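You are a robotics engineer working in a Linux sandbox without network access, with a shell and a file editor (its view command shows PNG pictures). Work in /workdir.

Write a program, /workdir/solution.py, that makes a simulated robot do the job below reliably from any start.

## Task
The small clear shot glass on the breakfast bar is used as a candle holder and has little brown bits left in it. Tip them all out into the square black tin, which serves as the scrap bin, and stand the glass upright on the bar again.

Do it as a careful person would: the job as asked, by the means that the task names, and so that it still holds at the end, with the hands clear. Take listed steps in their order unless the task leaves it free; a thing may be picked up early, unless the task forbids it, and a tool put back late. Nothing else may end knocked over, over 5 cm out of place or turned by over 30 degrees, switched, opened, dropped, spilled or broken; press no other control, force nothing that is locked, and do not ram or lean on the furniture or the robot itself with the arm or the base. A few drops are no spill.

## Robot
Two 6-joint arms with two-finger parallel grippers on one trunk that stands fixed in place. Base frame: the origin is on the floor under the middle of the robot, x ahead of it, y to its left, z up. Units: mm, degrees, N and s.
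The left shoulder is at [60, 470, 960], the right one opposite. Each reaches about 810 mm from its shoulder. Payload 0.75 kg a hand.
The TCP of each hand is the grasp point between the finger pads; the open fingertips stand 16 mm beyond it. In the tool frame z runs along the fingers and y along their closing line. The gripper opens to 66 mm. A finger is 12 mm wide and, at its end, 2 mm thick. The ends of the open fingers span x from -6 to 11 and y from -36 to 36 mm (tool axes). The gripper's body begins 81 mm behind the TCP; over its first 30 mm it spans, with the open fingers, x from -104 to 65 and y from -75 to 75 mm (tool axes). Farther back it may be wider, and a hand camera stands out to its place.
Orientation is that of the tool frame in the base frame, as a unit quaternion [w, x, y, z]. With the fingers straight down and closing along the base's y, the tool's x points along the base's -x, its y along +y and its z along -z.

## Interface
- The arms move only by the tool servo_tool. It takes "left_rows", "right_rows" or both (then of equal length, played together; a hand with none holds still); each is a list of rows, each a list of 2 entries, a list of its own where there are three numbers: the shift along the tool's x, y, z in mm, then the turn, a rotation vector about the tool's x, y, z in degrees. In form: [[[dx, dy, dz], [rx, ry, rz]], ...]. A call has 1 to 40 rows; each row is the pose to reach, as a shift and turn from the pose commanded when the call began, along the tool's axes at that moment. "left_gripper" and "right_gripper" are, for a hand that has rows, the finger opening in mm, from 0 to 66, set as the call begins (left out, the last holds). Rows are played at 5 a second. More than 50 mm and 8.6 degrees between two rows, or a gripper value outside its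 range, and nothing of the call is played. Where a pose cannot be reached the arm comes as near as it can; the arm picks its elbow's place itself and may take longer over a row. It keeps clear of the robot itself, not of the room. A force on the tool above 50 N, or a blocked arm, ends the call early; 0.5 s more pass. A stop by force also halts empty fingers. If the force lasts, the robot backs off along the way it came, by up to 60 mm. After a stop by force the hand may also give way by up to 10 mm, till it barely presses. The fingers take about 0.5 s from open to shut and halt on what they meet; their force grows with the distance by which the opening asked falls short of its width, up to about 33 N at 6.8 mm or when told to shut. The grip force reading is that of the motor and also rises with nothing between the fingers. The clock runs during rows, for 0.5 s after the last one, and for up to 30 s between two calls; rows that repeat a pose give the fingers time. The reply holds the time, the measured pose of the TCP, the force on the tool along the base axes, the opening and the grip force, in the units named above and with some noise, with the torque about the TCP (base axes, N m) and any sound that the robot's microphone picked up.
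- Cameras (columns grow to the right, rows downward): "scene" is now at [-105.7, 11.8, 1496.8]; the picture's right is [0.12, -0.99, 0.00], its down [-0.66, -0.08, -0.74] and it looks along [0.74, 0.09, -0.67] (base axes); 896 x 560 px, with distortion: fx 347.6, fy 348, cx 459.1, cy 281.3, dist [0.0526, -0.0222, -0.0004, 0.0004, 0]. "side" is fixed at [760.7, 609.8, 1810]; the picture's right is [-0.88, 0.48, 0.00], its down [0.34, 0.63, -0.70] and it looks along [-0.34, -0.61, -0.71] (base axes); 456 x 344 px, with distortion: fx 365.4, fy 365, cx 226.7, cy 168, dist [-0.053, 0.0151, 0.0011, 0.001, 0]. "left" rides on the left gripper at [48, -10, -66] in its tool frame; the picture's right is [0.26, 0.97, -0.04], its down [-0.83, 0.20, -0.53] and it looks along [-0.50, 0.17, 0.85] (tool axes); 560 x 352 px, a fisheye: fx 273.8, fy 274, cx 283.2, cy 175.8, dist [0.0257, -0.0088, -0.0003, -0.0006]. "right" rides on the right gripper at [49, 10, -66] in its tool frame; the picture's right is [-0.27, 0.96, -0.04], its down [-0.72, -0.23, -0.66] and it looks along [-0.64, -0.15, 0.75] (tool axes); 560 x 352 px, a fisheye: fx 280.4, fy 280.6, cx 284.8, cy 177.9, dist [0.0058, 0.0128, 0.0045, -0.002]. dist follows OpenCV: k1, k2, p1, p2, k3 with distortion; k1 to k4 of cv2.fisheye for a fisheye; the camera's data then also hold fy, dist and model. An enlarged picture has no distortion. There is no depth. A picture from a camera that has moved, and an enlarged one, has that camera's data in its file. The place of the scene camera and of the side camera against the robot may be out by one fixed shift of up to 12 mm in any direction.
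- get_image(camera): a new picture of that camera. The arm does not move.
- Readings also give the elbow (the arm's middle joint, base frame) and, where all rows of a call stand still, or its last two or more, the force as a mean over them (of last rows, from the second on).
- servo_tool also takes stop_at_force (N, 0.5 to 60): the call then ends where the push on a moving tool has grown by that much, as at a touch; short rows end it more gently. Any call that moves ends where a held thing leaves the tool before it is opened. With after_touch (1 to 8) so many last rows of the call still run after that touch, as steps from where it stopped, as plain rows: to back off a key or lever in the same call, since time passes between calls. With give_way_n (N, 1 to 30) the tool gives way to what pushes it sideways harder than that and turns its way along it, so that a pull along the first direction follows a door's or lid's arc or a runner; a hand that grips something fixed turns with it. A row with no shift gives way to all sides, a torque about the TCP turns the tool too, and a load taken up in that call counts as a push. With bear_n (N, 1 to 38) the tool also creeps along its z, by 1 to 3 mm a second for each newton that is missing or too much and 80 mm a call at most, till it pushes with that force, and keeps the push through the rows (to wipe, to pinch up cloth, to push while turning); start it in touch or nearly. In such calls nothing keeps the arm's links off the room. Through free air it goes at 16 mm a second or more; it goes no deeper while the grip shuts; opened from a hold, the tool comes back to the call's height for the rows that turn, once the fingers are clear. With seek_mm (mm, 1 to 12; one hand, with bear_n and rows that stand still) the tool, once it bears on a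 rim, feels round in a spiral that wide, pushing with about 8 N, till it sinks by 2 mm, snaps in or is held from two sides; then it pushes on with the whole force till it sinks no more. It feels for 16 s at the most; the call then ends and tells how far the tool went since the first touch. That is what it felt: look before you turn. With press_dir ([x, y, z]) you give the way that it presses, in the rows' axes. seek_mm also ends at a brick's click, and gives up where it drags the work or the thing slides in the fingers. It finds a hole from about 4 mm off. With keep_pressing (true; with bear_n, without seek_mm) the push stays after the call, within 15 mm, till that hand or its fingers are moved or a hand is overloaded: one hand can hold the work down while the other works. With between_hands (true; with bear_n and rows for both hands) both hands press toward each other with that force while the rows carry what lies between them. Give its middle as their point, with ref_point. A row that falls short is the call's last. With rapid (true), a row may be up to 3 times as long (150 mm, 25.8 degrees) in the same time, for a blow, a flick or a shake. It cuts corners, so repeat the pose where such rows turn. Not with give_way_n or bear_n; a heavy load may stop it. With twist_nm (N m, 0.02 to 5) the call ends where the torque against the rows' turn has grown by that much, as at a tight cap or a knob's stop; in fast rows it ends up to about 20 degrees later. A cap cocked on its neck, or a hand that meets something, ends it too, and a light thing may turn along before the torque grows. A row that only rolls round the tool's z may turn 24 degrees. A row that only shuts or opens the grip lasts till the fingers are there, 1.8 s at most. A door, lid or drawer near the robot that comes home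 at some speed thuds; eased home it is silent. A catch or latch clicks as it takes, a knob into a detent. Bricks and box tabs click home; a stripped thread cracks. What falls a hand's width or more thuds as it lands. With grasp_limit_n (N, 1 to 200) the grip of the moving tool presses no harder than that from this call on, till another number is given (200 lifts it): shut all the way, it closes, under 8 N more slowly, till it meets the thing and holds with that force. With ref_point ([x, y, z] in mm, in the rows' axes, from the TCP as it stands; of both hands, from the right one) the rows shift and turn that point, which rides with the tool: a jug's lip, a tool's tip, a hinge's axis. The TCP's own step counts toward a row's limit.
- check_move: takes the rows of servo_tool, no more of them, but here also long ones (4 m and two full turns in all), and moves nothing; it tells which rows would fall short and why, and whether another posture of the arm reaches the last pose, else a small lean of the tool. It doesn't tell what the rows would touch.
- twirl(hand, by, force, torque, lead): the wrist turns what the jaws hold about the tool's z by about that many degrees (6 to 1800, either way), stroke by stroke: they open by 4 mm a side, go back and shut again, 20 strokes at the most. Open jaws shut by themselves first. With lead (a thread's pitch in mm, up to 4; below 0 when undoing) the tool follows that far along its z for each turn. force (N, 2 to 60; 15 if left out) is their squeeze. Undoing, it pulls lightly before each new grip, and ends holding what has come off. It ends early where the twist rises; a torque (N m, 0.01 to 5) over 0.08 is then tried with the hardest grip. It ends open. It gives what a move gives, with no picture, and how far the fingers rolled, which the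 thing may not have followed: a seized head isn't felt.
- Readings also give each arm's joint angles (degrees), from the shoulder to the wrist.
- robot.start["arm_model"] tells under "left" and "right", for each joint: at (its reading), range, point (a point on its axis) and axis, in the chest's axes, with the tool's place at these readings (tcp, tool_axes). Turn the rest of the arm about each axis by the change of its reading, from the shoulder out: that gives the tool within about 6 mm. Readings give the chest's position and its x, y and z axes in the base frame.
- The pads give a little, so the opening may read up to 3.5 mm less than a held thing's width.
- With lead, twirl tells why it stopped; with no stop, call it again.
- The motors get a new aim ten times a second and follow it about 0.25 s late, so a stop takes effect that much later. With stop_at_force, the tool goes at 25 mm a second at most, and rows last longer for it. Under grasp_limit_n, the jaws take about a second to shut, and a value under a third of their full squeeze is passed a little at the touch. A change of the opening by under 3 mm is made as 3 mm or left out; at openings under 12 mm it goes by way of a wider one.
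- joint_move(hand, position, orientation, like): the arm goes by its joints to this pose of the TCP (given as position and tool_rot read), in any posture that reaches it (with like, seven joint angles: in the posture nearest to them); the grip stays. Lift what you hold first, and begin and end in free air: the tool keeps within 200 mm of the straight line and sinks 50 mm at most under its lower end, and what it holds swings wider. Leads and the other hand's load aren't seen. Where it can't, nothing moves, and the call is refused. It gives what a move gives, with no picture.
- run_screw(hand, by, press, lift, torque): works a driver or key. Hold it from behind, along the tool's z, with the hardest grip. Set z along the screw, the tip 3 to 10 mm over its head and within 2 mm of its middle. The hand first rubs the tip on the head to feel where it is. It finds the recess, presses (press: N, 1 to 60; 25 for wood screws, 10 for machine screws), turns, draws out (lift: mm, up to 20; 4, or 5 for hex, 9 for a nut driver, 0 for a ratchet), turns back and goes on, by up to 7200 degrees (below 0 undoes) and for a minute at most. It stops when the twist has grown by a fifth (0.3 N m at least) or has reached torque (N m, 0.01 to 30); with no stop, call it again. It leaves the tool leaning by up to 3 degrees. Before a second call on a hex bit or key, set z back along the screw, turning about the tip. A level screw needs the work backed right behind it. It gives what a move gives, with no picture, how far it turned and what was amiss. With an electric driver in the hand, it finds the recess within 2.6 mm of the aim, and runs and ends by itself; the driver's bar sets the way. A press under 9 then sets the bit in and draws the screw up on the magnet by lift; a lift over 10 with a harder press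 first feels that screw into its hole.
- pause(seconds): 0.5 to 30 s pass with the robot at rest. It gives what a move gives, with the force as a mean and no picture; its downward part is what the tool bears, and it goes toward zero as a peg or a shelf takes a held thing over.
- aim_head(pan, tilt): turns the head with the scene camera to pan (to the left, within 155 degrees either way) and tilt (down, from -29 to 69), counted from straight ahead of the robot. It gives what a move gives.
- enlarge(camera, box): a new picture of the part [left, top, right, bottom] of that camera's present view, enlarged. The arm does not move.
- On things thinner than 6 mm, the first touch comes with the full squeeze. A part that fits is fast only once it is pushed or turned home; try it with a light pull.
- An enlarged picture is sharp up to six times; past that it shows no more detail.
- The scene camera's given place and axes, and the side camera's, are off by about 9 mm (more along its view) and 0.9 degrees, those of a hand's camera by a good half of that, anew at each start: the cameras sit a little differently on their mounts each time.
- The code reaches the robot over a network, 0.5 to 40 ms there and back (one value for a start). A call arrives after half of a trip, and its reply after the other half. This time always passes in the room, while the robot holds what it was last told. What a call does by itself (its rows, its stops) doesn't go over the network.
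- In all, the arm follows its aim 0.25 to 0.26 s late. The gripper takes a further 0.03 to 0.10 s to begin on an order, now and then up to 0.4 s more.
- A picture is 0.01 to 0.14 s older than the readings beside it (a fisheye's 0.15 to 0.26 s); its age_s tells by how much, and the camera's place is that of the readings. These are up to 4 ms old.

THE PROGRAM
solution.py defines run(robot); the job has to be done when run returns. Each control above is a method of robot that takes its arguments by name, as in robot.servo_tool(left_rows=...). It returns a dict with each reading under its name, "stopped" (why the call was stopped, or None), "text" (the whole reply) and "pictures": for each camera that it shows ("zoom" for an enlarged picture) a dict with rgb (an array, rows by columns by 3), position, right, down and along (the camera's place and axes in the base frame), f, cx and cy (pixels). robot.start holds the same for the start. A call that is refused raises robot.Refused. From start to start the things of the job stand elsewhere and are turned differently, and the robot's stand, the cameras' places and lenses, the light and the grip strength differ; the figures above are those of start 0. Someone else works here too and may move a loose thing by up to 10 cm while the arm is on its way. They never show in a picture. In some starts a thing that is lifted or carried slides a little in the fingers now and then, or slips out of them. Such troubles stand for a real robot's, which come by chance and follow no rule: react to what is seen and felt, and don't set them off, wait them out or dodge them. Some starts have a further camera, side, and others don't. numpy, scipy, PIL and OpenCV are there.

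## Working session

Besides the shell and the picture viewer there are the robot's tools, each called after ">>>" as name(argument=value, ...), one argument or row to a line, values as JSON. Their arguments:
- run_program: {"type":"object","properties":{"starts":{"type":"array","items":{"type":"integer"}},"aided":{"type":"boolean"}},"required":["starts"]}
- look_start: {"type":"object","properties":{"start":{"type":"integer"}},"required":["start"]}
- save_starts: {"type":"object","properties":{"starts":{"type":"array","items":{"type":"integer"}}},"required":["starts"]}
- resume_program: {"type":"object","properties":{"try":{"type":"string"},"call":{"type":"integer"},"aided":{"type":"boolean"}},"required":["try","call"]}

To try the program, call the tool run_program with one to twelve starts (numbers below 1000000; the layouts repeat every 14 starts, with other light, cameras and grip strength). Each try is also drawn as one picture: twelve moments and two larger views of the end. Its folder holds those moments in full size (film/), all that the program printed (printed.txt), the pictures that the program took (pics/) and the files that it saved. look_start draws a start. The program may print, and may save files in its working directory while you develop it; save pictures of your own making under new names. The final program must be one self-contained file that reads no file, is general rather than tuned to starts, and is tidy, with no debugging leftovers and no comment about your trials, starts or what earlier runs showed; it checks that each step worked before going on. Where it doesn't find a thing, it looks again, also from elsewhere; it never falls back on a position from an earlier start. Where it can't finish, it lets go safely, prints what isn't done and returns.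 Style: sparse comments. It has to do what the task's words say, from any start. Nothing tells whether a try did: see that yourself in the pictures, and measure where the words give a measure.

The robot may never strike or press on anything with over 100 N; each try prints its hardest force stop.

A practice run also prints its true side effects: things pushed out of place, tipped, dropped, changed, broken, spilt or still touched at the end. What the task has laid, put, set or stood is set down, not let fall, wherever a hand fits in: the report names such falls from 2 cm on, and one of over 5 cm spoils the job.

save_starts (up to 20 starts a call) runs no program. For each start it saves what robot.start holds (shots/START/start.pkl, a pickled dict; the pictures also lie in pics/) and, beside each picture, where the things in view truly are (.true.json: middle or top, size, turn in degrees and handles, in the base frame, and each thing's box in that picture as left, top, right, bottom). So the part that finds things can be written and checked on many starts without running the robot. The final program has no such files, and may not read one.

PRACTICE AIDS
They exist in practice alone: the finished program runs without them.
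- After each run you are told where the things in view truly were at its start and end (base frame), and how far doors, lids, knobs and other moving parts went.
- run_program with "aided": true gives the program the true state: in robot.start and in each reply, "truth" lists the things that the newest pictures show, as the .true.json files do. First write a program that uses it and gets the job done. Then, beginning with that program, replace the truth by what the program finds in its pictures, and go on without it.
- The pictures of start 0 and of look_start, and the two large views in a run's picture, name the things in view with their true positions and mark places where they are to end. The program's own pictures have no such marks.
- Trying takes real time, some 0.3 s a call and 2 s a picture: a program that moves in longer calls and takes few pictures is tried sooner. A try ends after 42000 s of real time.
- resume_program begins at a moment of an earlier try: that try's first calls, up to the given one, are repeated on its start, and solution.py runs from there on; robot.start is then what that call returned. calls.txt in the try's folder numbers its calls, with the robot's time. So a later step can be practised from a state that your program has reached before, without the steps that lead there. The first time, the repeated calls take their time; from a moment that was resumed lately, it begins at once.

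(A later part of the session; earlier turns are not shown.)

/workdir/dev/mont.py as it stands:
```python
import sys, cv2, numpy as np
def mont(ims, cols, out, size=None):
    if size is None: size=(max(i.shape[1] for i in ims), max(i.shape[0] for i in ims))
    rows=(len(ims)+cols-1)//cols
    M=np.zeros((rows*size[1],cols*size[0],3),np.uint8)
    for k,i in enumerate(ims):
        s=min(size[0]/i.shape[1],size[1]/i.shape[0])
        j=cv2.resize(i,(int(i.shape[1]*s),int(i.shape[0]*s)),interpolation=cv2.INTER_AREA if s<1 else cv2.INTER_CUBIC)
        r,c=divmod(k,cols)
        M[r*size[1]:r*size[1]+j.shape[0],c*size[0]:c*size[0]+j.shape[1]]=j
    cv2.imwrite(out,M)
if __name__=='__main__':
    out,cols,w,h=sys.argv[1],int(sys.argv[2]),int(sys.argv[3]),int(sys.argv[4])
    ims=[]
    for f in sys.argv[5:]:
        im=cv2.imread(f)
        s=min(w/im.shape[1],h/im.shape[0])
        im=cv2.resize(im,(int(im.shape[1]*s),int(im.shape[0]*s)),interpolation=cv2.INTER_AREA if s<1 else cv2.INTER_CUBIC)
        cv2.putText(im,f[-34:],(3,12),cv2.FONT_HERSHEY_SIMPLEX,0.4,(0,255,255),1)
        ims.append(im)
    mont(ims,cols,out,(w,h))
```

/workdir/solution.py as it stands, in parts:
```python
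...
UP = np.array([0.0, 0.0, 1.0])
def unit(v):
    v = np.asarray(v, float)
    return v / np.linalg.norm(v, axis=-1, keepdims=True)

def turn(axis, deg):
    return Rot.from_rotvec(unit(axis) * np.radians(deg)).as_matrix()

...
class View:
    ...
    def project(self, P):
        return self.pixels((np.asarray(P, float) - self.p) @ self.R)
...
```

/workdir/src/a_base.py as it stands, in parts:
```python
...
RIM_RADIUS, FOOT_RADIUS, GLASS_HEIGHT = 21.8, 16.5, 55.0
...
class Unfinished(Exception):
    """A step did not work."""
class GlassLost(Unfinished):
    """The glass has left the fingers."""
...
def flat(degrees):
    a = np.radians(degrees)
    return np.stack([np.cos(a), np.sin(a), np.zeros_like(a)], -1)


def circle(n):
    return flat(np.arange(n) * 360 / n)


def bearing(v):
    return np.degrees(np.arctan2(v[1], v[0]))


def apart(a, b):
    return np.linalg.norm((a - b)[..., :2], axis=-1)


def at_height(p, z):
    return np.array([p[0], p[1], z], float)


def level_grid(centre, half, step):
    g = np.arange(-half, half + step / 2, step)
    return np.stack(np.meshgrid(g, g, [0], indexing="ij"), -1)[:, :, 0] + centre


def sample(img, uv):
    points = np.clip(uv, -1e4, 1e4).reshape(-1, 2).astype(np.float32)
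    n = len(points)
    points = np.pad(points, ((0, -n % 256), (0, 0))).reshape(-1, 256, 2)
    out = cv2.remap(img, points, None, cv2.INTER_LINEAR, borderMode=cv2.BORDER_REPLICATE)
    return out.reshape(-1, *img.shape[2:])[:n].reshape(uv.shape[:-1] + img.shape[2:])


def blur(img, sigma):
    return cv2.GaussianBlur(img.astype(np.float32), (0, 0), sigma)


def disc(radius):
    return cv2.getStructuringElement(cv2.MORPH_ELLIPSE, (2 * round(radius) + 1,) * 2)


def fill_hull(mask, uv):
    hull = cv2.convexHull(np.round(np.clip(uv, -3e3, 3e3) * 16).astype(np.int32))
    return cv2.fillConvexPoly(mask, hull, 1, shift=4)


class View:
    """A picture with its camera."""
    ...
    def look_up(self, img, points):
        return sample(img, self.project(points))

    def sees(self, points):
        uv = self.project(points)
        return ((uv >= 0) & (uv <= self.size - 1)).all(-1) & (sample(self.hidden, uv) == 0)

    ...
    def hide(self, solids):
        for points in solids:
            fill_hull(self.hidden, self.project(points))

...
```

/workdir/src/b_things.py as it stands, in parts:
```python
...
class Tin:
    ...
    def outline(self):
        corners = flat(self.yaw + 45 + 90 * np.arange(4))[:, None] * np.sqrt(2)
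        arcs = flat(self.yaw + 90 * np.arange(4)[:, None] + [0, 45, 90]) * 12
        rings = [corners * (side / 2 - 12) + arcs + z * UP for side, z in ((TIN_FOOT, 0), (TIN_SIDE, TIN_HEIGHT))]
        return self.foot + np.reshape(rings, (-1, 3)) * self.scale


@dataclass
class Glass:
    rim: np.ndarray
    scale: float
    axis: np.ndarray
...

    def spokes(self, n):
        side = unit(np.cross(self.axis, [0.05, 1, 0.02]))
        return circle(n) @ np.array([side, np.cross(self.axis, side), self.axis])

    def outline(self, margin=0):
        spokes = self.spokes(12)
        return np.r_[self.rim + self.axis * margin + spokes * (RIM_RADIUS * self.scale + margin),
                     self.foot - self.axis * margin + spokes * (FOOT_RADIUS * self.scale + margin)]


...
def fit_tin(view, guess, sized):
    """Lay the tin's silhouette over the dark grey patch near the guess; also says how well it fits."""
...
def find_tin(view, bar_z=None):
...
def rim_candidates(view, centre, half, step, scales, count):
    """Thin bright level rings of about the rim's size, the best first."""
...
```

```bash
cd /workdir && cat >> src/b_things.py <<'E'


def fit_rim(view, guess):
    """The rim's outer edge in the plane of the guess, and the share of it that shows."""
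    spokes, centre, radius = guess.spokes(60), guess.rim, RIM_RADIUS * guess.scale
    plane = spokes[[0, 15]]
    design = np.c_[spokes @ plane.T, np.ones(len(spokes))]
    gap = max(0.45, 1.1 * np.linalg.norm(centre - view.p) / view.f[0])

    def fall(radii):
        inner, outer = (view.look_up(view.log[..., 2], centre + spokes[:, None] * (radii[:, None] + d))
                        for d in (-gap, gap))
        return np.tanh((inner - outer) / 0.4)

    for reach in (3.0, 2.0, 1.2):
        offsets = np.linspace(-reach, reach, 41)
        edge = fall(radius + offsets) - 0.6 * fall(0.855 * (radius + offsets))
        clear, found = edge.max(1) > 0.2, offsets[edge.argmax(1)]
        if clear.sum() < 12:
            return guess, 0.0
        fit = least_squares(lambda v: design[clear] @ v - found[clear], np.zeros(3), loss="cauchy", f_scale=0.4)
        centre, radius = centre + fit.x[:2] @ plane, radius + fit.x[2]
    return Glass(centre, radius / RIM_RADIUS, guess.axis), (np.abs(fit.fun) < 0.55).sum() / len(spokes)


def stands_out(view, tones, glass):
    """Whether a thick foot, bare or under dark bits, shows below this rim, with wood around it."""
    foot = glass.foot + 10 * glass.axis + np.r_[4 * glass.spokes(4), 10 * glass.spokes(10)]
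    around = view.look_up(tones, glass.foot + 36 * circle(20))
    wood = around[:, 1] > 0.14
    if wood.sum() < 4:
        return 0.0
    change = (view.look_up(tones, foot) - np.median(around[wood], 0))
    unlike = np.maximum(-change[:, 0] / 0.45, -change[:, 1] / 0.2)
    return np.clip(unlike, 0, 1).mean() * min(1.0, wood.mean() / 0.7)


def glass_candidates(view, centre, half, step, scales):
    tones = view.tones()
    rated = [(score * stands_out(view, tones, glass), glass)
             for score, glass in rim_candidates(view, centre, half, step, scales, 60)]
    return sorted(rated, key=lambda r: -r[0])
E
cat > src/c_bar.py <<'E'


def bare_wood(view, known):
    """Pixels coloured like the bar at the known points."""
    tones = blur(view.tones(), 1.0)
    samples = view.look_up(tones, known[view.sees(known)])
    light, warm, ruddy = np.median(samples[samples[:, 1] >= np.median(samples[:, 1]) - 0.05], 0)
    off_hue = np.abs(tones[..., 2] - tones[..., 1] * ruddy / warm)
    wood = ((tones[..., 1] > 0.35 * warm) & (tones[..., 1] < warm + 0.4) & (off_hue < 0.06)
            & (tones[..., 0] > light - 0.9) & (tones[..., 0] < light + 0.42))
    wood = cv2.morphologyEx(wood.astype(np.uint8), cv2.MORPH_CLOSE, disc(1))
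    return cv2.morphologyEx(wood, cv2.MORPH_OPEN, disc(2))
E
cat > dev/t6.py <<'E'
import pickle,sys,json,time
sys.path.insert(0,'dev')
from mont import mont
exec(open('src/a_base.py').read()+open('src/b_things.py').read()+open('src/c_bar.py').read())
ims=[]
for i in range(40):
    s=pickle.load(open(f'shots/{i}/start.pkl','rb')); T={o['name']:o for o in json.load(open(f'shots/{i}/pics/000_scene.true.json'))['things']}
    V=View(s['pictures']['scene'])
    t=T['brownie tin']; c=at_height(t['centre'],t['foot_top_z'][0])
    tin=find_tin(V) or Tin(c,t['yaw'],t['size'][0]/200)
    g=T['shot glass']; gr=at_height(g['centre'],g['foot_top_z'][1])
    z,sc=(tin.foot[2],tin.scale)
    C=glass_candidates(V,at_height(c,z+55*sc),650,1.5,[sc*.96,sc*1.04])
    rank=[k for k,(q,G) in enumerate(C) if apart(G.rim,gr)<60]
    print(i,rank[:2],[round(float(q),2) for q,_ in C[:3]],end=' | ')
    G=C[rank[0]][1]
    known=np.concatenate([G.foot+r*circle(24) for r in (45,70,95)]+[tin.foot+160*circle(24)])
    w=bare_wood(V,known); im=V.rgb[...,::-1].copy(); im[w>0]=im[w>0]*[.5,1,.3]+[0,50,0]
    ims.append(im)
mont(ims[:20],4,'dev/m1.png',(400,250))
E
python3 dev/t6.py
```

```text
0 [0, 21] [0.79, 0.22, 0.18] | 1 [0] [0.76, 0.2, 0.2] | 2 [0, 29] [0.79, 0.2, 0.19] | 3 [0, 23] [0.99, 0.28, 0.18] | 4 [0, 26] [0.93, 0.22, 0.16] | 5 [0, 45] [0.86, 0.19, 0.19] | 6 [0, 4] [0.99, 0.2, 0.13] | 7 [0, 12] [0.88, 0.18, 0.13] | 8 [0, 45] [0.77, 0.24, 0.19] | 9 [0, 29] [0.88, 0.26, 0.22] | 10 [0, 18] [0.68, 0.3, 0.21] | 11 [0, 35] [0.83, 0.21, 0.16] | 12 [0, 37] [0.47, 0.27, 0.2] | 13 [0, 36] [0.96, 0.24, 0.22] | 14 [0] [0.73, 0.17, 0.17] | 15 [0] [0.77, 0.16, 0.14] | 16 [0, 32] [0.78, 0.2, 0.19] | 17 [0, 32] [1.0, 0.29, 0.24] | 18 [0] [0.84, 0.15, 0.15] | 19 [0, 22] [0.77, 0.26, 0.21] | 20 [0, 4] [0.99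, 0.27, 0.15] | 21 [0, 29] [0.99, 0.18, 0.17] | 22 [0] [0.82, 0.26, 0.18] | 23 [0, 40] [0.99, 0.27, 0.23] | 24 [0, 25] [0.72, 0.33, 0.3] | 25 [0] [0.84, 0.26, 0.17] | 26 [0, 30] [0.22, 0.2, 0.15] | 27 [0] [0.99, 0.32, 0.18] | 28 [0] [0.72, 0.18, 0.17] | 29 [0, 11] [0.99, 0.18, 0.17] | 30 [0] [0.73, 0.2, 0.19] | 31 [0, 20] [1.0, 0.25, 0.25] | 32 [0] [0.66, 0.34, 0.13] | 33 [0] [0.72, 0.22, 0.2] | 34 [0, 2] [0.96, 0.26, 0.17] | 35 [0, 26] [0.94, 0.14, 0.12] | 36 [0, 32] [0.78, 0.2, 0.19] | 37 [0] [0.99, 0.24, 0.19] | 38 [0, 17] [0.65, 0.29, 0.24] | 39 [0, 32] [0.8, 0.22, 0.19] | 
```

View /workdir/dev/m1.png

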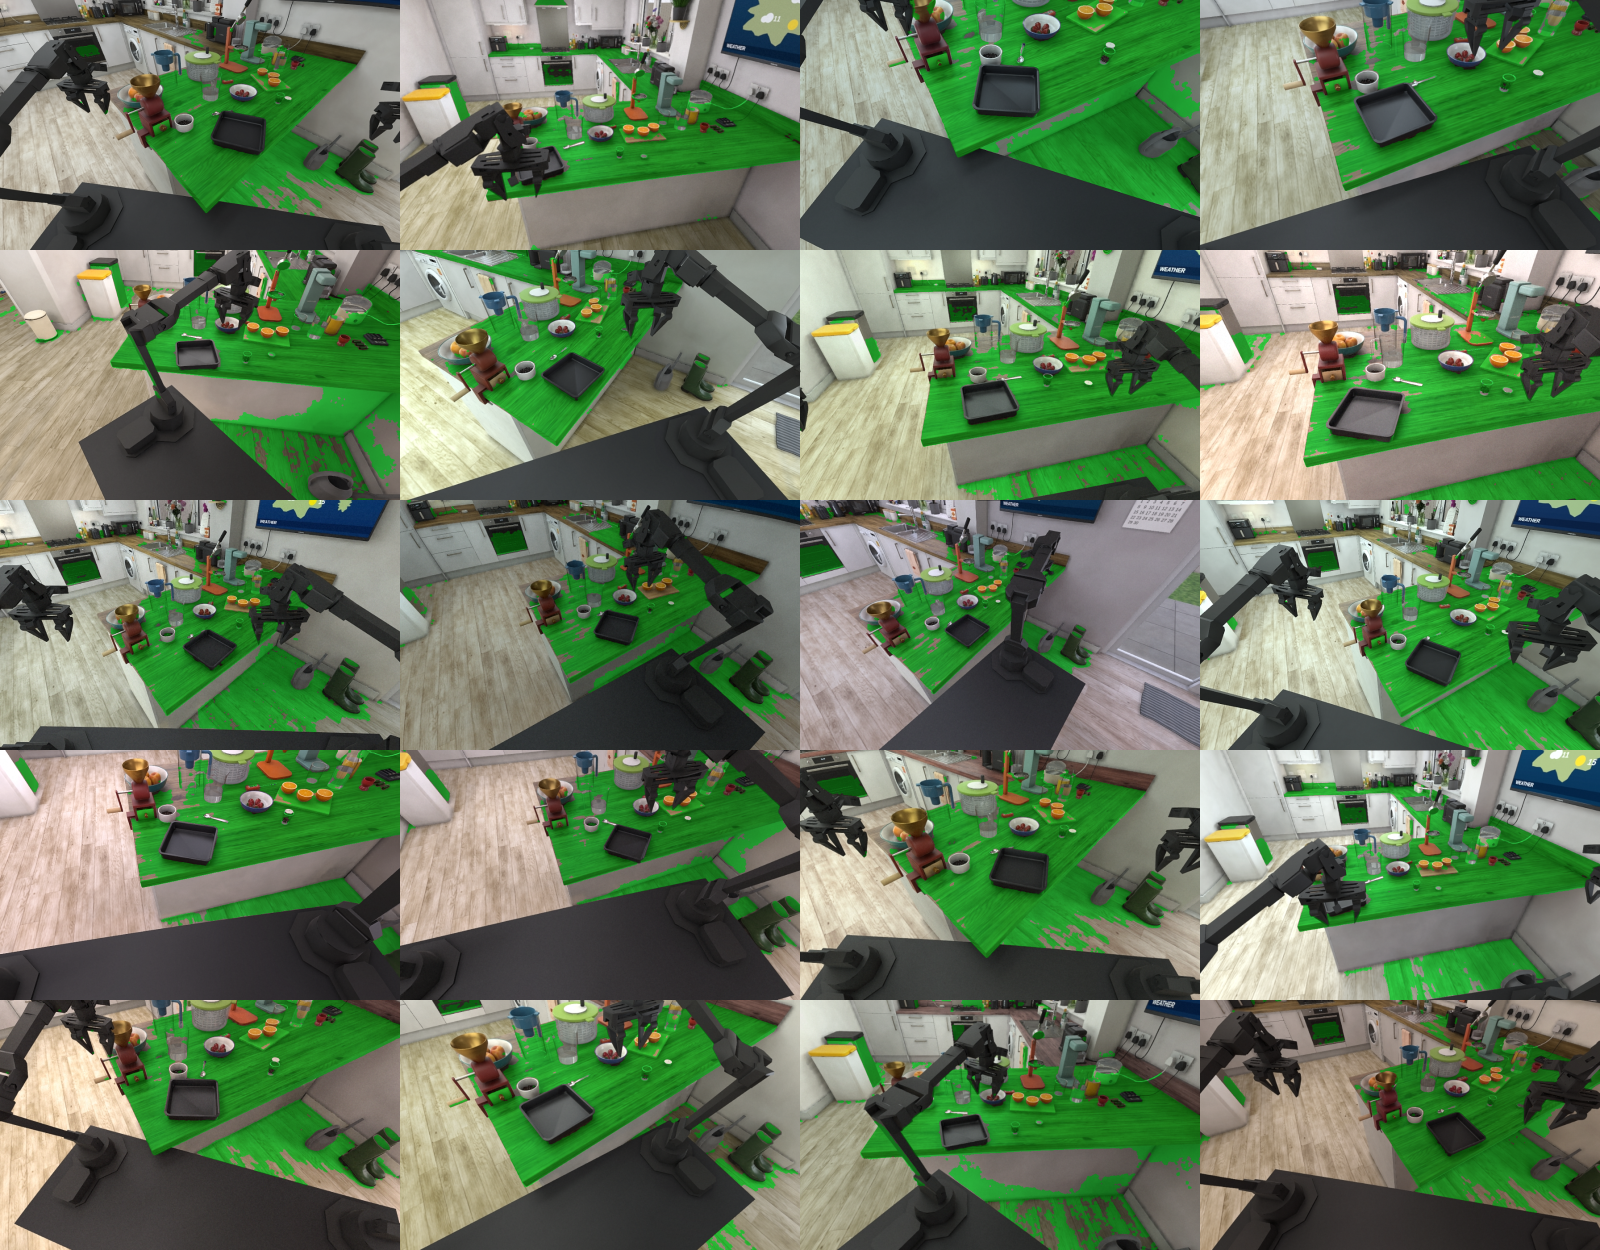

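```bash
cd /workdir && cat >> src/c_bar.py <<'E'


def bar_edges(view, feet, shoulders):
    """The edges between the things' feet and the robot, each as inward normal and offset."""
    step, z = 3.0, feet[0, 2]
    grid = level_grid((feet.min(0) + feet.max(0)) / 2, 480, step)
    woodiness = blur(view.look_up(view.tones(), grid) @ [-1.2, 3.5, 3.5], 1.0)
    slope = np.stack(np.gradient(woodiness), -1)
    size = np.linalg.norm(slope, axis=-1)
    use = ndimage.binary_erosion(view.sees(grid), iterations=3) & (size > 0.04)
    points, ways, weights = grid[use], unit(slope[use]), np.minimum(size[use], 0.2)

    def best_line(angle):
        normal = flat(angle)
        start = (feet @ normal).min() + 10
        depth = ((start - points @ normal) / step).astype(int)
        take = (ways @ normal[:2] > 0.93) & (depth >= 0) & (depth < 130)
        votes = np.convolve(np.bincount(depth[take], weights[take], 130), [1, 2, 2, 2, 1], "same")
        offsets = start - (np.arange(130) + 0.5) * step
        votes[offsets < min(s @ normal for s in shoulders)] = 0
        return votes.max(), angle, offsets[votes.argmax()]

    first = max(best_line(angle) for angle in range(360))
    second = max(best_line(first[1] + side + d) for side in (-90, 90) for d in range(-3, 4))
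    edges = []
    for votes, angle, offset in (first, second):
        if votes > 70:
            # Seen from outside, the wood ends at the lower edge of the top.
            beyond = max(0.0, offset - view.p @ flat(angle))
            edges.append((flat(angle), offset + beyond * BAR_THICKNESS / (view.p[2] - z)))
    return edges


class Bar:
    """The bar top: its edges, and how tall the things on it may be."""
    STEP = 5.0

    def __init__(self, view, tin, glass, shoulders):
        self.z = tin.foot[2]
        self.grid = level_grid(at_height((tin.foot + glass.foot) / 2, self.z), 650, self.STEP)
        feet = np.r_[tin.outline()[:12], at_height(glass.foot, self.z) + FOOT_RADIUS * circle(8)]
        self.edges = bar_edges(view, feet, shoulders)
        known = np.concatenate([feet[-1] + r * circle(24) for r in (60, 80, 100)] + [tin.foot + 160 * circle(24)])
        wood = bare_wood(view, known[self.inset(known) > 10])
        excused = fill_hull(np.zeros_like(wood), view.project(tin.outline()))
        excused = fill_hull(cv2.dilate(excused, disc(5)), view.project(glass.outline(5))) | view.hidden
        solid = ((wood | excused) == 0).astype(np.uint8)
        standing, heights = self.inset(self.grid) > 12, np.zeros(self.grid.shape[:2], np.float32)
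        for height in range(0, 120, 8):
            points = self.grid + height * UP
            standing &= (view.look_up(solid, points) > 0) & view.sees(points)
            heights += 8 * standing
        self.heights = cv2.dilate(heights, disc(2))
        self.room = self.STEP * ndimage.distance_transform_edt((heights == 0) & view.sees(self.grid))

    def inset(self, points):
        return np.min([points @ normal - offset for normal, offset in self.edges]
                      + [np.full(points.shape[:-1], 999)], 0)

    def read(self, layer, points):
        cells = np.clip(np.round((points - self.grid[0, 0]) / self.STEP).astype(int), 0, len(layer) - 1)
        return layer[cells[..., 0], cells[..., 1]]
E
python3 - <<'E'
s=open('/workdir/src/b_things.py').read()
s=s.replace('''        return self.foot + np.reshape(rings, (-1, 3)) * self.scale
''','''        return self.foot + np.reshape(rings, (-1, 3)) * self.scale

    def outside(self, points):
        """Distance from the tin as seen from above, below zero within it."""
        out = np.abs((points - self.foot) @ turn("z", self.yaw))[..., :2] - TIN_SIDE / 2 * self.scale
        return np.linalg.norm(np.maximum(out, 0), axis=-1) + np.minimum(out.max(-1), 0)
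''')
s=s.replace('''    def spokes(self, n):''','''    def carried(self, p, R):
        return Glass(p + R @ self.rim, self.scale, R @ self.axis)

    def spokes(self, n):''')
s+='''

def glass_floor(view, glass):
    """Centre of the glass's pale floor as seen through its mouth, and the share that dark bits cover."""
    spokes, radius = glass.spokes(24), 0.9 * FOOT_RADIUS * glass.scale
    middle = glass.rim - 0.84 * GLASS_HEIGHT * glass.scale * glass.axis
    centres = middle + level_grid(np.zeros(3), 20, 0.8).reshape(-1, 3)[:, :2] @ spokes[[0, 6]]
    blue = view.log[..., 2]
    inner, outer = (view.look_up(blue, centres[:, None] + spokes * r) for r in (radius - 1.5, radius + 2.5))
    score = np.clip((inner - outer) / 0.3, -1, 1).mean(1) - 2 * inner.std(1)
    centre = centres[score > score.max() - 0.03].mean(0)
    patch = level_grid(np.zeros(3), radius, 0.5).reshape(-1, 3)[:, :2]
    patch = patch[np.linalg.norm(patch, axis=1) < radius - 2.5]
    light = view.look_up(view.log.mean(-1), centre + patch @ spokes[[0, 6]])
    pale = np.median(view.look_up(view.log.mean(-1), glass.rim + spokes * 0.93 * RIM_RADIUS * glass.scale))
    return centre, (light < max(np.percentile(light, 75), pale - 0.3) - 0.5).mean()


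def camera_error(views):
    """How far a hand's camera sits from its given place, by the outline of the open fingers (tool frame)."""
    edges = [((12.5, 45.7, -5), (7.9, 36.1, 17.4), 10), ((5.5, 33.3, 17.4), (-0.8, 33.3, 17.4), 4),
             ((-0.8, 33.3, 17.4), (-15.8, 37.5, -24), 12)]
    points, ways = [], []
    for side, (a, b, n) in product((1, -1), edges):
        line = np.linspace(a, b, n + 2)[1:-1] * [1, side, 1]
        points.append(line)
        ways.append(np.tile(side * unit(line[1] - line[0]), (n, 1)))
    points, ways = np.concatenate(points), np.concatenate(ways)

    def contrast(view, shifts, width):
        along = unit(view.project(points + ways) - view.project(points))
        across = width * np.c_[-along[:, 1], along[:, 0]]
        uv = view.project(points - shifts[:, None])
        outer, inner = sample(view.log, uv + across), sample(view.log, uv - across)
        return np.tanh((outer - inner)[..., 0] / 0.7).mean(-1)

    shift = np.zeros(3)
    for reach, n, width in ((13, 13, 5), (3.6, 7, 2.5), (1.8, 7, 1.5), (0.9, 7, 1.2)):
        steps = np.array(list(product(np.linspace(-reach, reach, n), repeat=3))) * [1, 1, 1.6]
        shifts = shift + steps @ views[0].R.T
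        score = np.mean([contrast(view, shifts, width) for view in views], 0)
        shift = shifts[score.argmax()]
    return shift if score.max() > 0.2 else np.zeros(3)
'''
open('/workdir/src/b_things.py','w').write(s)
E
cat > src/d_arm.py <<'E'


def attitude(heading, pitch, roll=0.0):
    """Tool axes with the fingers along the heading and pitched down; at roll 0 the camera is on top."""
    return turn("ZYZ", heading, 90 + pitch, 180 + roll)


def hand_solids(opening, camera):
    """Points on the fingers, the rail, the bracket opposite the camera, the camera and the wrist (tool frame)."""
    half = opening / 2
    finger = np.r_[np.linspace((-2, half, 17), (-30, half + 8, -65), 5),
                   np.linspace((8, half + 3, 17), (22, half + 30, -55), 5)]
    rail = list(product((-24, 24), np.linspace(-75, 75, 7), (-80, -102)))
    bracket = [(x, y, z) for x, z in ((-60, -80), (-98, -97), (-108, -119), (-70, -135)) for y in (-22, 0, 22)]
    eye = camera + np.array(list(product((-8, 18), (-13, 13), (2, -22))))
    wrist = list(product((-32, 32), (-32, 32), (-125, -170, -215)))
    return [np.array(s, float) for s in (finger, finger * [1, -1, 1], rail, bracket, eye, wrist)]


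class Arm:
    """One arm. Its postures are: waist, upper arm's rise, elbow's bend, forearm's twist, wrist's bend and roll."""
    LOW = np.array([-140, 10, 10, -168, 12, -171])
    HIGH = np.array([140, 150, 150, 168, 122, 171])
    EASE = np.array([20, 3, 25, 30, 25, 12])
    TUCKED = np.array([0, 100, 62, 0, 100, 0])

    def __init__(self, robot, hand):
        self.robot, self.hand = robot, hand
        model = robot.start["arm_model"][hand]
        points = np.array(model["point"] + [model["tcp"]], float) + robot.start["chest position"]
        self.shoulder = points[1]
        self.upper, self.fore, self.palm = np.linalg.norm(np.diff(points[[1, 3, 5, 7]], axis=0), axis=1)
        self.held = None
        self.read(robot.start)
        self.command = self.target = (self.p, self.R)
        # Friction leaves each joint short of its command, by one amount going down and another going up.
        self.leads = np.array([[0, -0.1, -1.0, 0, 0, 0], [0, 1.2, 0.1, 0, 0, 0]])
        self.rising = np.full(6, 0.5)
        self.finger_views, self.camera_shift = [], np.zeros(3)
        self.camera = self.in_tool_frame(robot.start["pictures"][hand]).p

    def read(self, reply):
        w, x, y, z = reply[self.hand + "_tool_rot"]
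        self.p, self.R = np.array(reply[self.hand + "_position"]), Rotation.from_quat([x, y, z, w]).as_matrix()
        self.opening = reply[self.hand + "_gripper_width"]

    def posture(self, p, R):
        d = p - self.palm * R[:, 2] - self.shoulder
        bend = np.arccos(np.clip((d @ d - self.upper ** 2 - self.fore ** 2) / (2 * self.upper * self.fore), -1, 1))
        rise = np.arctan2(d[2], np.hypot(*d[:2])) + np.arctan2(np.sin(bend), self.upper / self.fore + np.cos(bend))
        rise, bend = np.degrees([rise, bend])
        wrist = turn("ZY", bearing(d), bend - rise).T @ R @ turn("y", -90)
        return np.r_[bearing(d), rise, bend, Rotation.from_matrix(wrist).as_euler("XYX", degrees=True)]

    def elbow_and_wrist(self, q):
        elbow = self.shoulder + self.upper * turn("ZY", q[0], -q[1])[:, 0]
        return elbow, elbow + self.fore * turn("ZY", q[0], q[2] - q[1])[:, 0]

    def pose(self, q):
        R = turn("ZY", q[0], q[2] - q[1]) @ turn("XYX", *q[3:]) @ turn("y", 90)
        return self.elbow_and_wrist(q)[1] + self.palm * R[:, 2], R

    def strain(self, p, R):
        """Zero for an easy posture, growing toward the joints' ends and infinite past them."""
        q = self.posture(p, R)
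        spare = np.minimum(q - self.LOW, self.HIGH - q)
        return np.inf if spare.min() < 0 else 3 * (np.maximum(0, 1 - spare / self.EASE) ** 2).sum()

    def within_reach(self, p, R):
        """The place p, drawn level toward the shoulder if it lies too far out."""
        d = p - self.palm * R[:, 2] - self.shoulder
        longest = (self.upper + self.fore) * np.cos(np.radians(self.LOW[2] - 2) / 2)
        return p - flat(bearing(d)) * max(0.0, np.hypot(*d[:2]) - np.sqrt(longest ** 2 - d[2] ** 2))

    def solids(self):
        ball = np.r_[circle(8), circle(8)[:, [0, 2, 1]], circle(8)[:, [2, 0, 1]]]
        elbow, wrist = self.elbow_and_wrist(self.posture(self.p, self.R))
        parts = [([self.shoulder, elbow], 45), ([elbow, wrist], 60)]
        parts += [(self.p + s @ self.R.T, 18) for s in hand_solids(self.opening, self.camera)]
        return [(np.array(points)[:, None] + radius * ball).reshape(-1, 3) for points, radius in parts]

    def send(self, poses, **options):
        """Play these poses; says whether all of them were played."""
        p0, R0 = self.command
        rows = [[((p - p0) @ R0).tolist(), Rotation.from_matrix(R0.T @ R).as_rotvec(degrees=True).tolist()]
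                for p, R in poses]
        reply = self.robot.servo_tool(**{self.hand + "_rows": rows}, **options)
        self.read(reply)
        played = not reply["stopped"] and "as far as the arm can" not in reply["text"]
        self.command = poses[-1] if played else (self.p, self.R)
        if not played:
            self.target = self.command
        if self.held and self.opening < 22:
            self.held = None
            raise GlassLost("the glass slipped out of the fingers")
        return played

    def play(self, postures, speed, spin):
        """Go through these postures, by at most speed mm and spin degrees a row."""
        last, poses, run = self.posture(self.p, self.R), [self.command], np.zeros(6)
        for q in postures:
            step = q - last
            run = np.where(step * run < 0, step, run + step)
            self.rising = np.clip(self.rising + step / 0.5, 0, 1)
            aim = q + self.leads[0] + self.rising * (self.leads[1] - self.leads[0])
            poses += between(poses[-1], self.pose(aim), speed, spin)
            last = q
        poses = poses[1:] + poses[-1:]
        self.target = self.pose(last)
        for first in range(0, len(poses), 40):
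            if not self.send(poses[first:first + 40]):
                raise Unfinished(f"the {self.hand} arm was stopped on its way")
        return aim - self.posture(self.p, self.R), run

    def follow(self, path, speed=25, spin=7):
        """Move through free air along straight lines, and learn the joints' lag from where they end."""
        poses = [self.target]
        for pose in path:
            poses += between(poses[-1], pose, 0.8 * speed, 0.8 * spin)
        self.learn(*self.play([self.posture(self.within_reach(p, R), R) for p, R in poses[1:]], speed, spin))

    def learn(self, lag, run):
        for joint in np.flatnonzero(np.abs(run) > 0.5):
            way = int(run[joint] > 0)
            self.leads[way, joint] += 0.7 * (np.clip(lag[joint], -3, 3) - self.leads[way, joint])

    def reach(self, p, R, speed=25, tolerance=3.0):
        self.follow([(p, R)], speed)
        goal = self.posture(*self.target)
        for _ in range(4):
            if np.linalg.norm(self.target[0] - self.p) < tolerance:
                break
            self.leads += 0.6 * np.clip(goal - self.posture(self.p, self.R), -0.8, 0.8) * [1 - self.rising, self.rising]
            self.play([goal], speed, 7)

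    def swing(self, goal):
        """Go joint by joint to a posture."""
        start = self.posture(self.p, self.R)
        steps = int(np.abs((goal - start) * [1.3, 1.5, 1.2, 0.6, 0.6, 0.6]).sum() / 7) + 1
        self.learn(*self.play(np.linspace(start, goal, steps + 1)[1:], 48, 8.4))

    def tuck(self, waist=None):
        """Draw the hand up and in, above everything on the bar, and then turn the waist."""
        now = self.posture(self.p, self.R)
        if np.abs(now - self.TUCKED)[1:].max() > 6:
            self.swing(np.r_[now[0], self.TUCKED[1:]])
        if waist is not None and abs(waist - now[0]) > 3:
            self.swing(np.r_[waist, self.TUCKED[1:]])

    def grip(self, opening):
        self.send([self.command] * 3, **{self.hand + "_gripper": opening}, grasp_limit_n=GRIP_FORCE)

    def in_tool_frame(self, picture):
        view = View(picture)
        view.p, view.R = (view.p - self.p) @ self.R, self.R.T @ view.R
        return view

    def look(self):
        self.read(self.robot.pause(seconds=0.5))
        picture = self.robot.get_image(camera=self.hand)["pictures"][self.hand]
        if self.opening > OPEN - 1.5 and len(self.finger_views) < 3:
            self.finger_views.append(self.in_tool_frame(picture))
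            self.camera_shift = camera_error(self.finger_views)
            self.camera = self.finger_views[0].p + self.camera_shift
        view = View(picture)
        view.p = view.p + self.R @ self.camera_shift
        return view
E
cat > src/e_job.py <<'E'


@dataclass
class Plan:
    """Who takes the glass and how; with a spot, only to stand it there for the other arm."""
    cost: float
    arm: Arm
    pitch: float
    slant: float
    spot: np.ndarray = None


def cheapest(options):
    return min(options, key=lambda option: option[0], default=(np.inf, None))


class Job:
    PITCHES = (45, 42, 39, 36)
    SLANTS = np.array([9, 14, 22, 32, 45, 60, 75])  # the fingers' heading against the line from the shoulder

    def __init__(self, robot):
        self.robot = robot
        self.arms = [Arm(robot, "left"), Arm(robot, "right")]
        self.scene_shift = np.zeros(3)
        self.tin = self.glass = self.bar = self.bar_z = None
        self.emptied = self.standing = False

    # Finding things

    def scene(self):
        view = View(self.robot.get_image(camera="scene")["pictures"]["scene"])
        view.p += self.scene_shift
        for arm in self.arms:
            view.hide(arm.solids())
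        return view

    def close_up(self, view, point):
        half = np.array([80, 50])
        corner = np.clip(view.project(point) - half, 0, view.size - 2 * half).astype(int)
        box = np.r_[corner, corner + 2 * half].tolist()
        zoom = View(self.robot.enlarge(camera="scene", box=box)["pictures"]["zoom"])
        zoom.p += self.scene_shift
        return zoom

    def aim_head(self, pan, tilt):
        self.robot.aim_head(pan=float(pan), tilt=float(tilt))
        self.robot.pause(seconds=0.5)

    def spot_glass(self, view, near, within):
        scale = self.tin.scale
        level = self.tin.foot[2] + GLASS_HEIGHT * scale
        for score, rough in glass_candidates(view, at_height(near, level), within, 1.5, scale * np.array([0.96, 1.04]))[:4]:
            if score < 0.12:
                break
            zoom = self.close_up(view, rough.rim - 25 * UP)
            for score, guess in glass_candidates(zoom, rough.rim, 25, 0.6, scale * np.linspace(0.88, 1.12, 7))[:1]:
                glass, shown = fit_rim(zoom, guess)
                print("DBG spot", rough.rim.round(), round(score, 2), round(shown, 2), round(glass.scale / scale, 3))
                if score > 0.3 and shown > 0.45:
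                    return Glass(glass.rim, scale, UP)
        return None

    def survey(self):
        """Find the tin and the glass, if need be with the head and the arms turned elsewhere."""
        for outward, pan in ((None, None), (0, None), (35, 0), (35, -40), (35, 40), (-35, -45), (-35, 45), (75, -20), (75, 20)):
            if outward is not None:
                for arm in self.arms:
                    arm.tuck(outward * np.sign(arm.shoulder[1]))
            if pan is not None:
                self.aim_head(pan, 42)
            view = self.scene()
            self.tin = find_tin(view, self.bar_z)
            self.glass = self.tin and self.spot_glass(view, self.tin.foot, 750)
            if self.glass:
                return self.map_bar(view)
        raise Unfinished("the glass was not found standing on the bar" if self.tin else "the tin was not found")

    def map_bar(self, view):
        self.overview = view
        self.bar = Bar(view, self.tin, self.glass, [arm.shoulder for arm in self.arms])
        print("DBG map tin", self.tin.foot.round(), round(self.tin.yaw), round(self.tin.scale, 3), "glass", self.glass.rim.round())

    def sight_glass(self, arm, near, within):
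        """The glass's rim in the hand's camera, with the place it was seen from."""
        view = arm.look()
        for score, guess in glass_candidates(view, near.rim, within, 0.9, near.scale * np.linspace(0.8, 1.2, 11))[:3]:
            glass, shown = fit_rim(view, guess)
            print("DBG sight", glass.rim.round(1), round(score, 2), round(shown, 2), round(glass.scale, 3))
            if score > 0.25 and shown > 0.5:
                return view.p, (glass.rim - view.p) / glass.scale
        return None

    # Planning

    def ground(self, points, tallest=np.inf):
        """How high the bar and what stands on it reach under these points."""
        things = np.minimum(self.bar.read(self.bar.heights, points), tallest)
        tin = np.where(self.tin.outside(points) < 10, TIN_HEIGHT * self.tin.scale, 0)
        return self.bar.z + np.maximum(things, tin) - 25 * (self.bar.inset(points) < -25) * (tin == 0)

    def hand_points(self, arm, R, opening):
        return np.concatenate(hand_solids(opening, arm.camera)) @ R.T

    def grip_pose(self, arm, glass, pitch, slant):
        R = attitude(bearing(glass.rim - arm.shoulder) + slant, pitch)
        depth = np.interp(pitch, (36, 45), (0.32, 0.40)) * GLASS_HEIGHT * glass.scale
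        return glass.rim - depth * UP - R @ GRIP_POINT, R

    def pose_cost(self, arm, p, R):
        strain = arm.strain(p, R)
        if np.isinf(strain):
            return strain
        points = p + self.hand_points(arm, R, OPEN)
        points = points + np.r_[np.zeros((1, 3)), 12 * circle(4)][:, None]
        sunk = np.clip(self.ground(points) + 14 - points[..., 2], 0, 40).max(1)
        return strain + sunk[0] / 5 + sunk.max() / 15

    def best_slant(self, arm, glass, pitch, side):
        return cheapest((self.pose_cost(arm, *self.grip_pose(arm, glass, pitch, slant)) + abs(slant) / 150, slant)
                        for slant in side * self.SLANTS)

    def lowest_over(self, arm, held, place, R, gap):
        """The pose over this place at which hand and glass clear everything by the gap."""
        points = np.r_[self.hand_points(arm, R, 40), held.outline() @ R.T]
        z = (self.ground(place + points, tallest=65) - points[:, 2]).max() + gap
        return at_height(place, z), R

    def pour_path(self, arm, held, slant, beyond, tilt, steps):
        """Roll the glass over toward the wrist, then raise the fingers to tip it on."""
        pitch = np.degrees(np.arctan2(-held.axis[2], held.axis[0]))
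        heading = bearing(self.tin.foot - arm.shoulder) + slant
        place, over = self.tin.foot + beyond * flat(heading), -180 * np.sign(slant)
        turns = [(pitch, roll) for roll in np.linspace(0, over, 2 * steps + 1)]
        turns += [(lower, over) for lower in np.linspace(pitch, 180 - tilt - pitch, steps + 1)[1:]]
        return [self.lowest_over(arm, held, place, attitude(heading, *angles), 16) for angles in turns]

    def best_pour(self, arm, held, side, tilt=POUR_TILT):
        options = []
        if apart(self.tin.foot, arm.shoulder) < 820:
            for slant, beyond in product(side * self.SLANTS[1:], (36, 22, 8, -6)):
                path = self.pour_path(arm, held, slant, beyond, tilt, 2)
                landing = self.tin.foot + (beyond - 38) * flat(bearing(path[0][1][:, 2]))
                risk = (max(0.0, 90 + self.tin.outside(landing)) / 15) ** 2
                options.append((max(self.pose_cost(arm, *pose) for pose in path) + risk + abs(slant) / 150, slant, beyond))
        return cheapest(options)

    def relay_spots(self):
        grid = self.bar.grid[::2, ::2].reshape(-1, 3)
        far = np.max([apart(grid, arm.shoulder) for arm in self.arms], 0)
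        room = np.min([self.bar.read(self.bar.room, grid), self.tin.outside(grid) - 10, self.bar.inset(grid) + 8], 0)
        cost = np.maximum(0, far - 700) / 10 + np.maximum(0, 75 - room) / 8
        order = [i for i in np.argsort(cost) if far[i] < 765 and room[i] > 42]
        return [(max(0, 75 - room[i]) / 8, grid[i]) for i in order[:16]]

    def plan(self, arms):
        direct, giving, pouring = [], {}, {}
        for arm, pitch, side in product(self.arms, self.PITCHES, (1, -1)):
            p, R = self.grip_pose(arm, self.glass, pitch, 0)
            held = self.glass.carried(-p @ R, R.T)
            pouring[arm, pitch, side] = (45 - pitch) / 6 + (0 if self.emptied else self.best_pour(arm, held, side)[0])
            if arm in arms:
                cost, slant = giving[arm, pitch, side] = self.best_slant(arm, self.glass, pitch, side)
                direct.append(Plan(cost + pouring[arm, pitch, side], arm, pitch, slant))
        plans = [plan for plan in direct if np.isfinite(plan.cost)]
        for tight, spot in [] if plans or self.emptied or not self.bar.edges else self.relay_spots():
            there = self.glass.carried(spot - self.glass.foot, np.eye(3))
            at_spot = {key: self.best_slant(key[0], there, *key[1:])[0] for key in pouring}
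            for (arm, pitch, side), (cost, slant) in giving.items():
                taking = min(at_spot[key] + pouring[key] for key in pouring if key[0] is not arm)
                total = cost + (45 - pitch) / 6 + at_spot[arm, pitch, side] + taking + tight
                if np.isfinite(total):
                    plans.append(Plan(total, arm, pitch, slant, spot))
        if not plans:
            raise Unfinished("the glass or the tin is out of reach")
        plan = min(plans, key=lambda plan: plan.cost)
        print("DBG plan", round(plan.cost, 1), plan.arm.hand, plan.pitch, plan.slant, plan.spot)
        return plan

    # Doing

    def make_way(self, working):
        other = self.arms[self.arms[0] is working]
        work = np.linspace(self.glass.foot, self.tin.foot, 5)
        if apart(work, other.p).min() < 330:
            waists = np.sign(other.shoulder[1]) * np.array([0, 25, 50, 75])
            gaps = [apart(work, other.pose(np.r_[waist, other.TUCKED[1:]])[0]).min() for waist in waists]
            other.tuck(waists[np.argmax(np.minimum(gaps, 380))])

    def hover(self, plan):
        """Bring the hand over the glass, and line the scene camera up with what the hand sees there."""
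        arm = plan.arm
        p, R = self.grip_pose(arm, self.glass, plan.pitch, plan.slant)
        above = arm.posture(arm.within_reach(p + 135 * UP, R) - 12 * flat(bearing(p - arm.shoulder)), R)
        self.make_way(arm)
        if apart(arm.p, p) > 150 or abs(above[5] - arm.posture(arm.p, arm.R)[5]) > 100:
            arm.tuck(above[0])
        arm.swing(above)
        return self.sight_glass(arm, self.glass, 150)

    def locate(self, sightings):
        """The rim's place and size from sightings at several heights; the last one counts for the place."""
        rows = [[1 / 2.0, -ray[2] / 2.0, eye[2] / 2.0] for eye, ray in sightings]
        rows = np.array(rows + [[1 / 30, -(BAR_HEIGHT + GLASS_HEIGHT) / 30, 0]])
        scale = np.linalg.lstsq(rows[:, :2], rows[:, 2], rcond=None)[0][1]
        eye, ray = sightings[-1]
        return Glass(eye + scale * ray, scale, UP)

    def align_scene(self, arm, glass):
        """Shift the scene camera so that it agrees with the hand's camera about the glass."""
        view = self.scene()
        seen = self.spot_glass(view, glass.rim, 70)
        if not seen and apart(glass.rim, self.glass.rim) > 25:
            posture = arm.posture(*arm.target)
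            arm.tuck()
            self.survey()
            arm.tuck(posture[0])
            arm.swing(posture)
        shift = glass.rim - (seen or self.glass).rim
        if np.linalg.norm(shift) > 80:
            raise Unfinished("the cameras disagree about the glass")
        self.scene_shift += shift
        self.overview.p += shift
        self.tin.foot = self.tin.foot + shift
        self.glass = self.glass.carried(shift, np.eye(3))
        self.map_bar(self.overview)
        self.glass, self.bar_z = glass, self.bar.z

    def approach(self):
        plan = self.plan(self.arms)
        for _ in range(3):
            sighting = self.hover(plan)
            if not sighting:
                raise Unfinished("the hand's camera does not see the glass")
            glass = self.locate([sighting])
            if self.bar_z is None:
                self.align_scene(plan.arm, glass)
            self.glass = glass
            before, plan = plan, self.plan(self.arms)
            if plan.arm is before.arm and plan.slant * before.slant > 0:
                return plan
            before.arm.tuck()
        raise Unfinished("no steady way to take the glass was found")

    def pick(self, plan):
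        arm, sightings = plan.arm, []
        heights = [120, 80, 48, 0]
        for _ in range(9):
            p, R = self.grip_pose(arm, self.glass, plan.pitch, plan.slant)
            arm.reach(p + heights[0] * UP, R, 12 if heights[0] < 60 else 25, 2.0 if heights[0] < 60 else 8.0)
            sighting = self.sight_glass(arm, self.glass, 20 + heights[0])
            if not sighting:
                raise Unfinished("the glass is no longer under the hand")
            moved = apart(sighting[0] + self.glass.scale * sighting[1], self.glass.rim)
            sightings.append(sighting)
            self.glass = self.locate(sightings)
            miss = self.grip_pose(arm, self.glass, plan.pitch, plan.slant)[0] - arm.p
            print("DBG pick", heights[0], "glass", self.glass.rim.round(1), round(self.glass.scale, 3), "miss", miss.round(1), "lag", (arm.p - arm.target[0]).round(1))
            if moved > 25:
                raise Unfinished("the glass was moved")
            if heights[0] == 0 and np.linalg.norm(miss) < 3.5:
                break
            if heights[0] > 0 and moved < 7:
                heights.pop(0)
        if np.linalg.norm(miss) > 7:
            raise Unfinished("the fingers did not get round the glass")
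        arm.grip(0)
        if abs(arm.opening - 38 * self.glass.scale) > 6:
            raise Unfinished("the fingers did not close on the glass")
        arm.held = self.glass.carried(-arm.p @ arm.R, arm.R.T)
        self.standing = False
        self.check_hold(arm)

    def check_hold(self, arm):
        """See where the glass now sits in the fingers."""
        view = arm.look()
        glass = arm.held.carried(arm.p, arm.R)
        fits = [fit_rim(view, glass)]
        if fits[0][1] < 0.7:
            fits += [fit_rim(view, guess) for _, guess in
                     rim_candidates(view, glass.rim, 25, 0.7, glass.scale * np.linspace(0.7, 1.15, 12), 2)]
        seen, shown = max(fits, key=lambda fit: fit[1])
        if shown > 0.45:
            glass = Glass(view.p + (seen.rim - view.p) * glass.scale / seen.scale, glass.scale, glass.axis)
            arm.held = glass.carried(-arm.p @ arm.R, arm.R.T)
        print("DBG hold", arm.held.rim.round(1), round(shown, 2), arm.opening, "lag", (arm.p - arm.target[0]).round(1))
        return view, glass

    def carry(self, arm, p, R):
        """Take the upright glass to this pose, just clear of what is on the way."""
        (p0, R0), path = arm.target, []
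        ends = [(bearing(q - arm.shoulder), apart(q, arm.shoulder)) for q in (p0, p)]
        swing = Rotation.from_matrix(R0.T @ R).as_rotvec()
        steps = int(max(apart(p0, p) / 20, np.degrees(np.linalg.norm(swing)) / 5)) + 2
        for share, (angle, radius) in zip(np.linspace(0, 1, steps), np.linspace(*ends, steps)):
            turned = R0 @ Rotation.from_rotvec(share * swing).as_matrix()
            path.append(self.lowest_over(arm, arm.held, arm.shoulder + radius * flat(angle), turned, 22))
        heights = ndimage.grey_dilation([q[2] for q, _ in path], structure=[-36, -24, -12, 0, 0, 0, -12, -24, -36], mode="nearest")
        arm.follow([(at_height(path[0][0], heights[0]), R0)], 10)
        arm.follow([(at_height(q, z), turned) for (q, turned), z in zip(path, heights)])

    def find_tin_below(self, arm):
        """Look at the tin past the held glass; says whether it stands where it was thought to."""
        view, glass = self.check_hold(arm)
        fingers = [arm.p + (s[:, None] + 7 * np.r_[np.eye(3), -np.eye(3)]).reshape(-1, 3) @ arm.R.T
                   for s in hand_solids(arm.opening, arm.camera)[:2]]
        view.hide(fingers + [glass.outline(2)])
        tin, quality = fit_tin(view, self.tin, sized=True)
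        print("DBG tin below", tin.foot.round(), round(tin.yaw), round(quality, 2), "was", self.tin.foot.round(), round(self.tin.yaw))
        if quality < 0.6:
            tin = find_tin(self.scene(), self.bar.z)
            if not tin:
                raise Unfinished("the tin is no longer in sight")
        shift, self.tin = apart(tin.foot, self.tin.foot), tin
        return quality >= 0.6 and shift < 25

    def pour(self, arm, side):
        for tilt in (POUR_TILT, POUR_TILT + 12, POUR_TILT + 24):
            sure = False
            for _ in range(5):
                cost, *way = self.best_pour(arm, arm.held, side, tilt)
                if np.isinf(cost):
                    return
                path = self.pour_path(arm, arm.held, *way, tilt, 6)
                if sure:
                    break
                self.carry(arm, *path[0])
                arm.follow([(path[0][0] + 25 * UP, path[0][1])])
                sure = self.find_tin_below(arm)
            else:
                raise Unfinished("the tin could not be made out under the hand")
            print("DBG pour", round(cost, 1), way, [round(p[2] - self.bar.z) for p, _ in path])
            arm.reach(*path[0], tolerance=6)
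            arm.follow(path[1:9])
            print("DBG lag", (arm.p - arm.target[0]).round(1))
            arm.follow(path[9:], spin=3.5)
            print("DBG lag", (arm.p - arm.target[0]).round(1))
            self.robot.pause(seconds=1.0)
            arm.follow(path[-2::-1], spin=8.4)
            view, glass = self.check_hold(arm)
            floor, covered = glass_floor(view, glass)
            print("DBG floor", round(covered, 3), unit(glass.rim - floor).round(2), glass.axis.round(2))
            if covered < 0.012:
                self.emptied = True
                return

    def set_down(self, arm, spot, side):
        pitch = np.degrees(np.arctan2(-arm.held.axis[2], arm.held.axis[0]))
        turns = [attitude(bearing(spot - arm.shoulder) + slant, pitch) for slant in side * self.SLANTS]
        _, R = cheapest((self.pose_cost(arm, arm.within_reach(spot - R @ arm.held.foot, R) - 3 * flat(bearing(spot - arm.shoulder)), R) + i / 15, R) for i, R in enumerate(turns))
        self.carry(arm, spot - R @ arm.held.foot, R)
        self.check_hold(arm)
        p = spot - R @ arm.held.foot
        arm.reach(p + 12 * UP, R, 10)
        for depth in range(-6, 40, 3):
            arm.play([arm.posture(arm.within_reach(p - depth * UP, R), R)], 3, 2)
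            lag = arm.p[2] - arm.target[0][2]
            print("DBG down", depth, round(lag, 1))
            if lag > (6 if depth > 0 else 12):
                break
        else:
            raise Unfinished("the bar was not felt under the glass")
        self.glass, arm.held = arm.held.carried(arm.p, arm.R), None
        self.withdraw(arm)
        sighting = self.sight_glass(arm, Glass(self.glass.rim, self.glass.scale, UP), 40)
        if not sighting:
            raise Unfinished("the glass is not seen standing where it was put")
        self.glass = Glass(sighting[0] + self.glass.scale * sighting[1], self.glass.scale, UP)
        self.standing = True

    def withdraw(self, arm):
        if arm.opening < OPEN - 3:
            arm.grip(OPEN)
        arm.target = arm.p, arm.R
        if self.bar and arm.p[2] < self.bar.z + 110:
            arm.follow([(at_height(arm.p, self.bar.z + 125), arm.R)], 14)

    def attempt(self):
        plan = self.approach()
        arm, side = plan.arm, np.sign(plan.slant)
        self.pick(plan)
        home = arm.held.carried(arm.p, arm.R).foot
        if plan.spot is None and not self.emptied:
            self.pour(arm, side)
        self.set_down(arm, home if plan.spot is None else at_height(plan.spot, home[2]), side)
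        arm.tuck(None if self.emptied else 0)

    def do(self):
        for arm in self.arms:
            if abs(arm.p[1]) < abs(arm.shoulder[1]) - 60:
                arm.tuck(0)
        for _ in range(3):
            self.survey()
            self.attempt()
            if self.emptied and self.standing:
                return


def run(robot):
    Job(robot).do()
E
python3 - <<'E'
s=open('/workdir/src/d_arm.py').read()
s=s.replace('''def hand_solids(''','''def between(start, end, speed, spin):
    """Evenly spaced poses after start, up to end."""
    (p0, R0), (p1, R1) = start, end
    swing = Rotation.from_matrix(R0.T @ R1).as_rotvec()
    steps = int(max(np.linalg.norm(p1 - p0) / speed, np.degrees(np.linalg.norm(swing)) / spin)) + 1
    return [(p0 + (p1 - p0) * share, R0 @ Rotation.from_rotvec(swing * share).as_matrix())
            for share in np.linspace(0, 1, steps + 1)[1:]]


def hand_solids(''')
open('/workdir/src/d_arm.py','w').write(s)
E
cat > src/z_dev.py <<'E'


import pickle, builtins
_run = run
def run(robot):
    log, out = [], open("dbg.txt", "w")
    def dbg(*a):
        if a and str(a[0]).startswith("DBG"):
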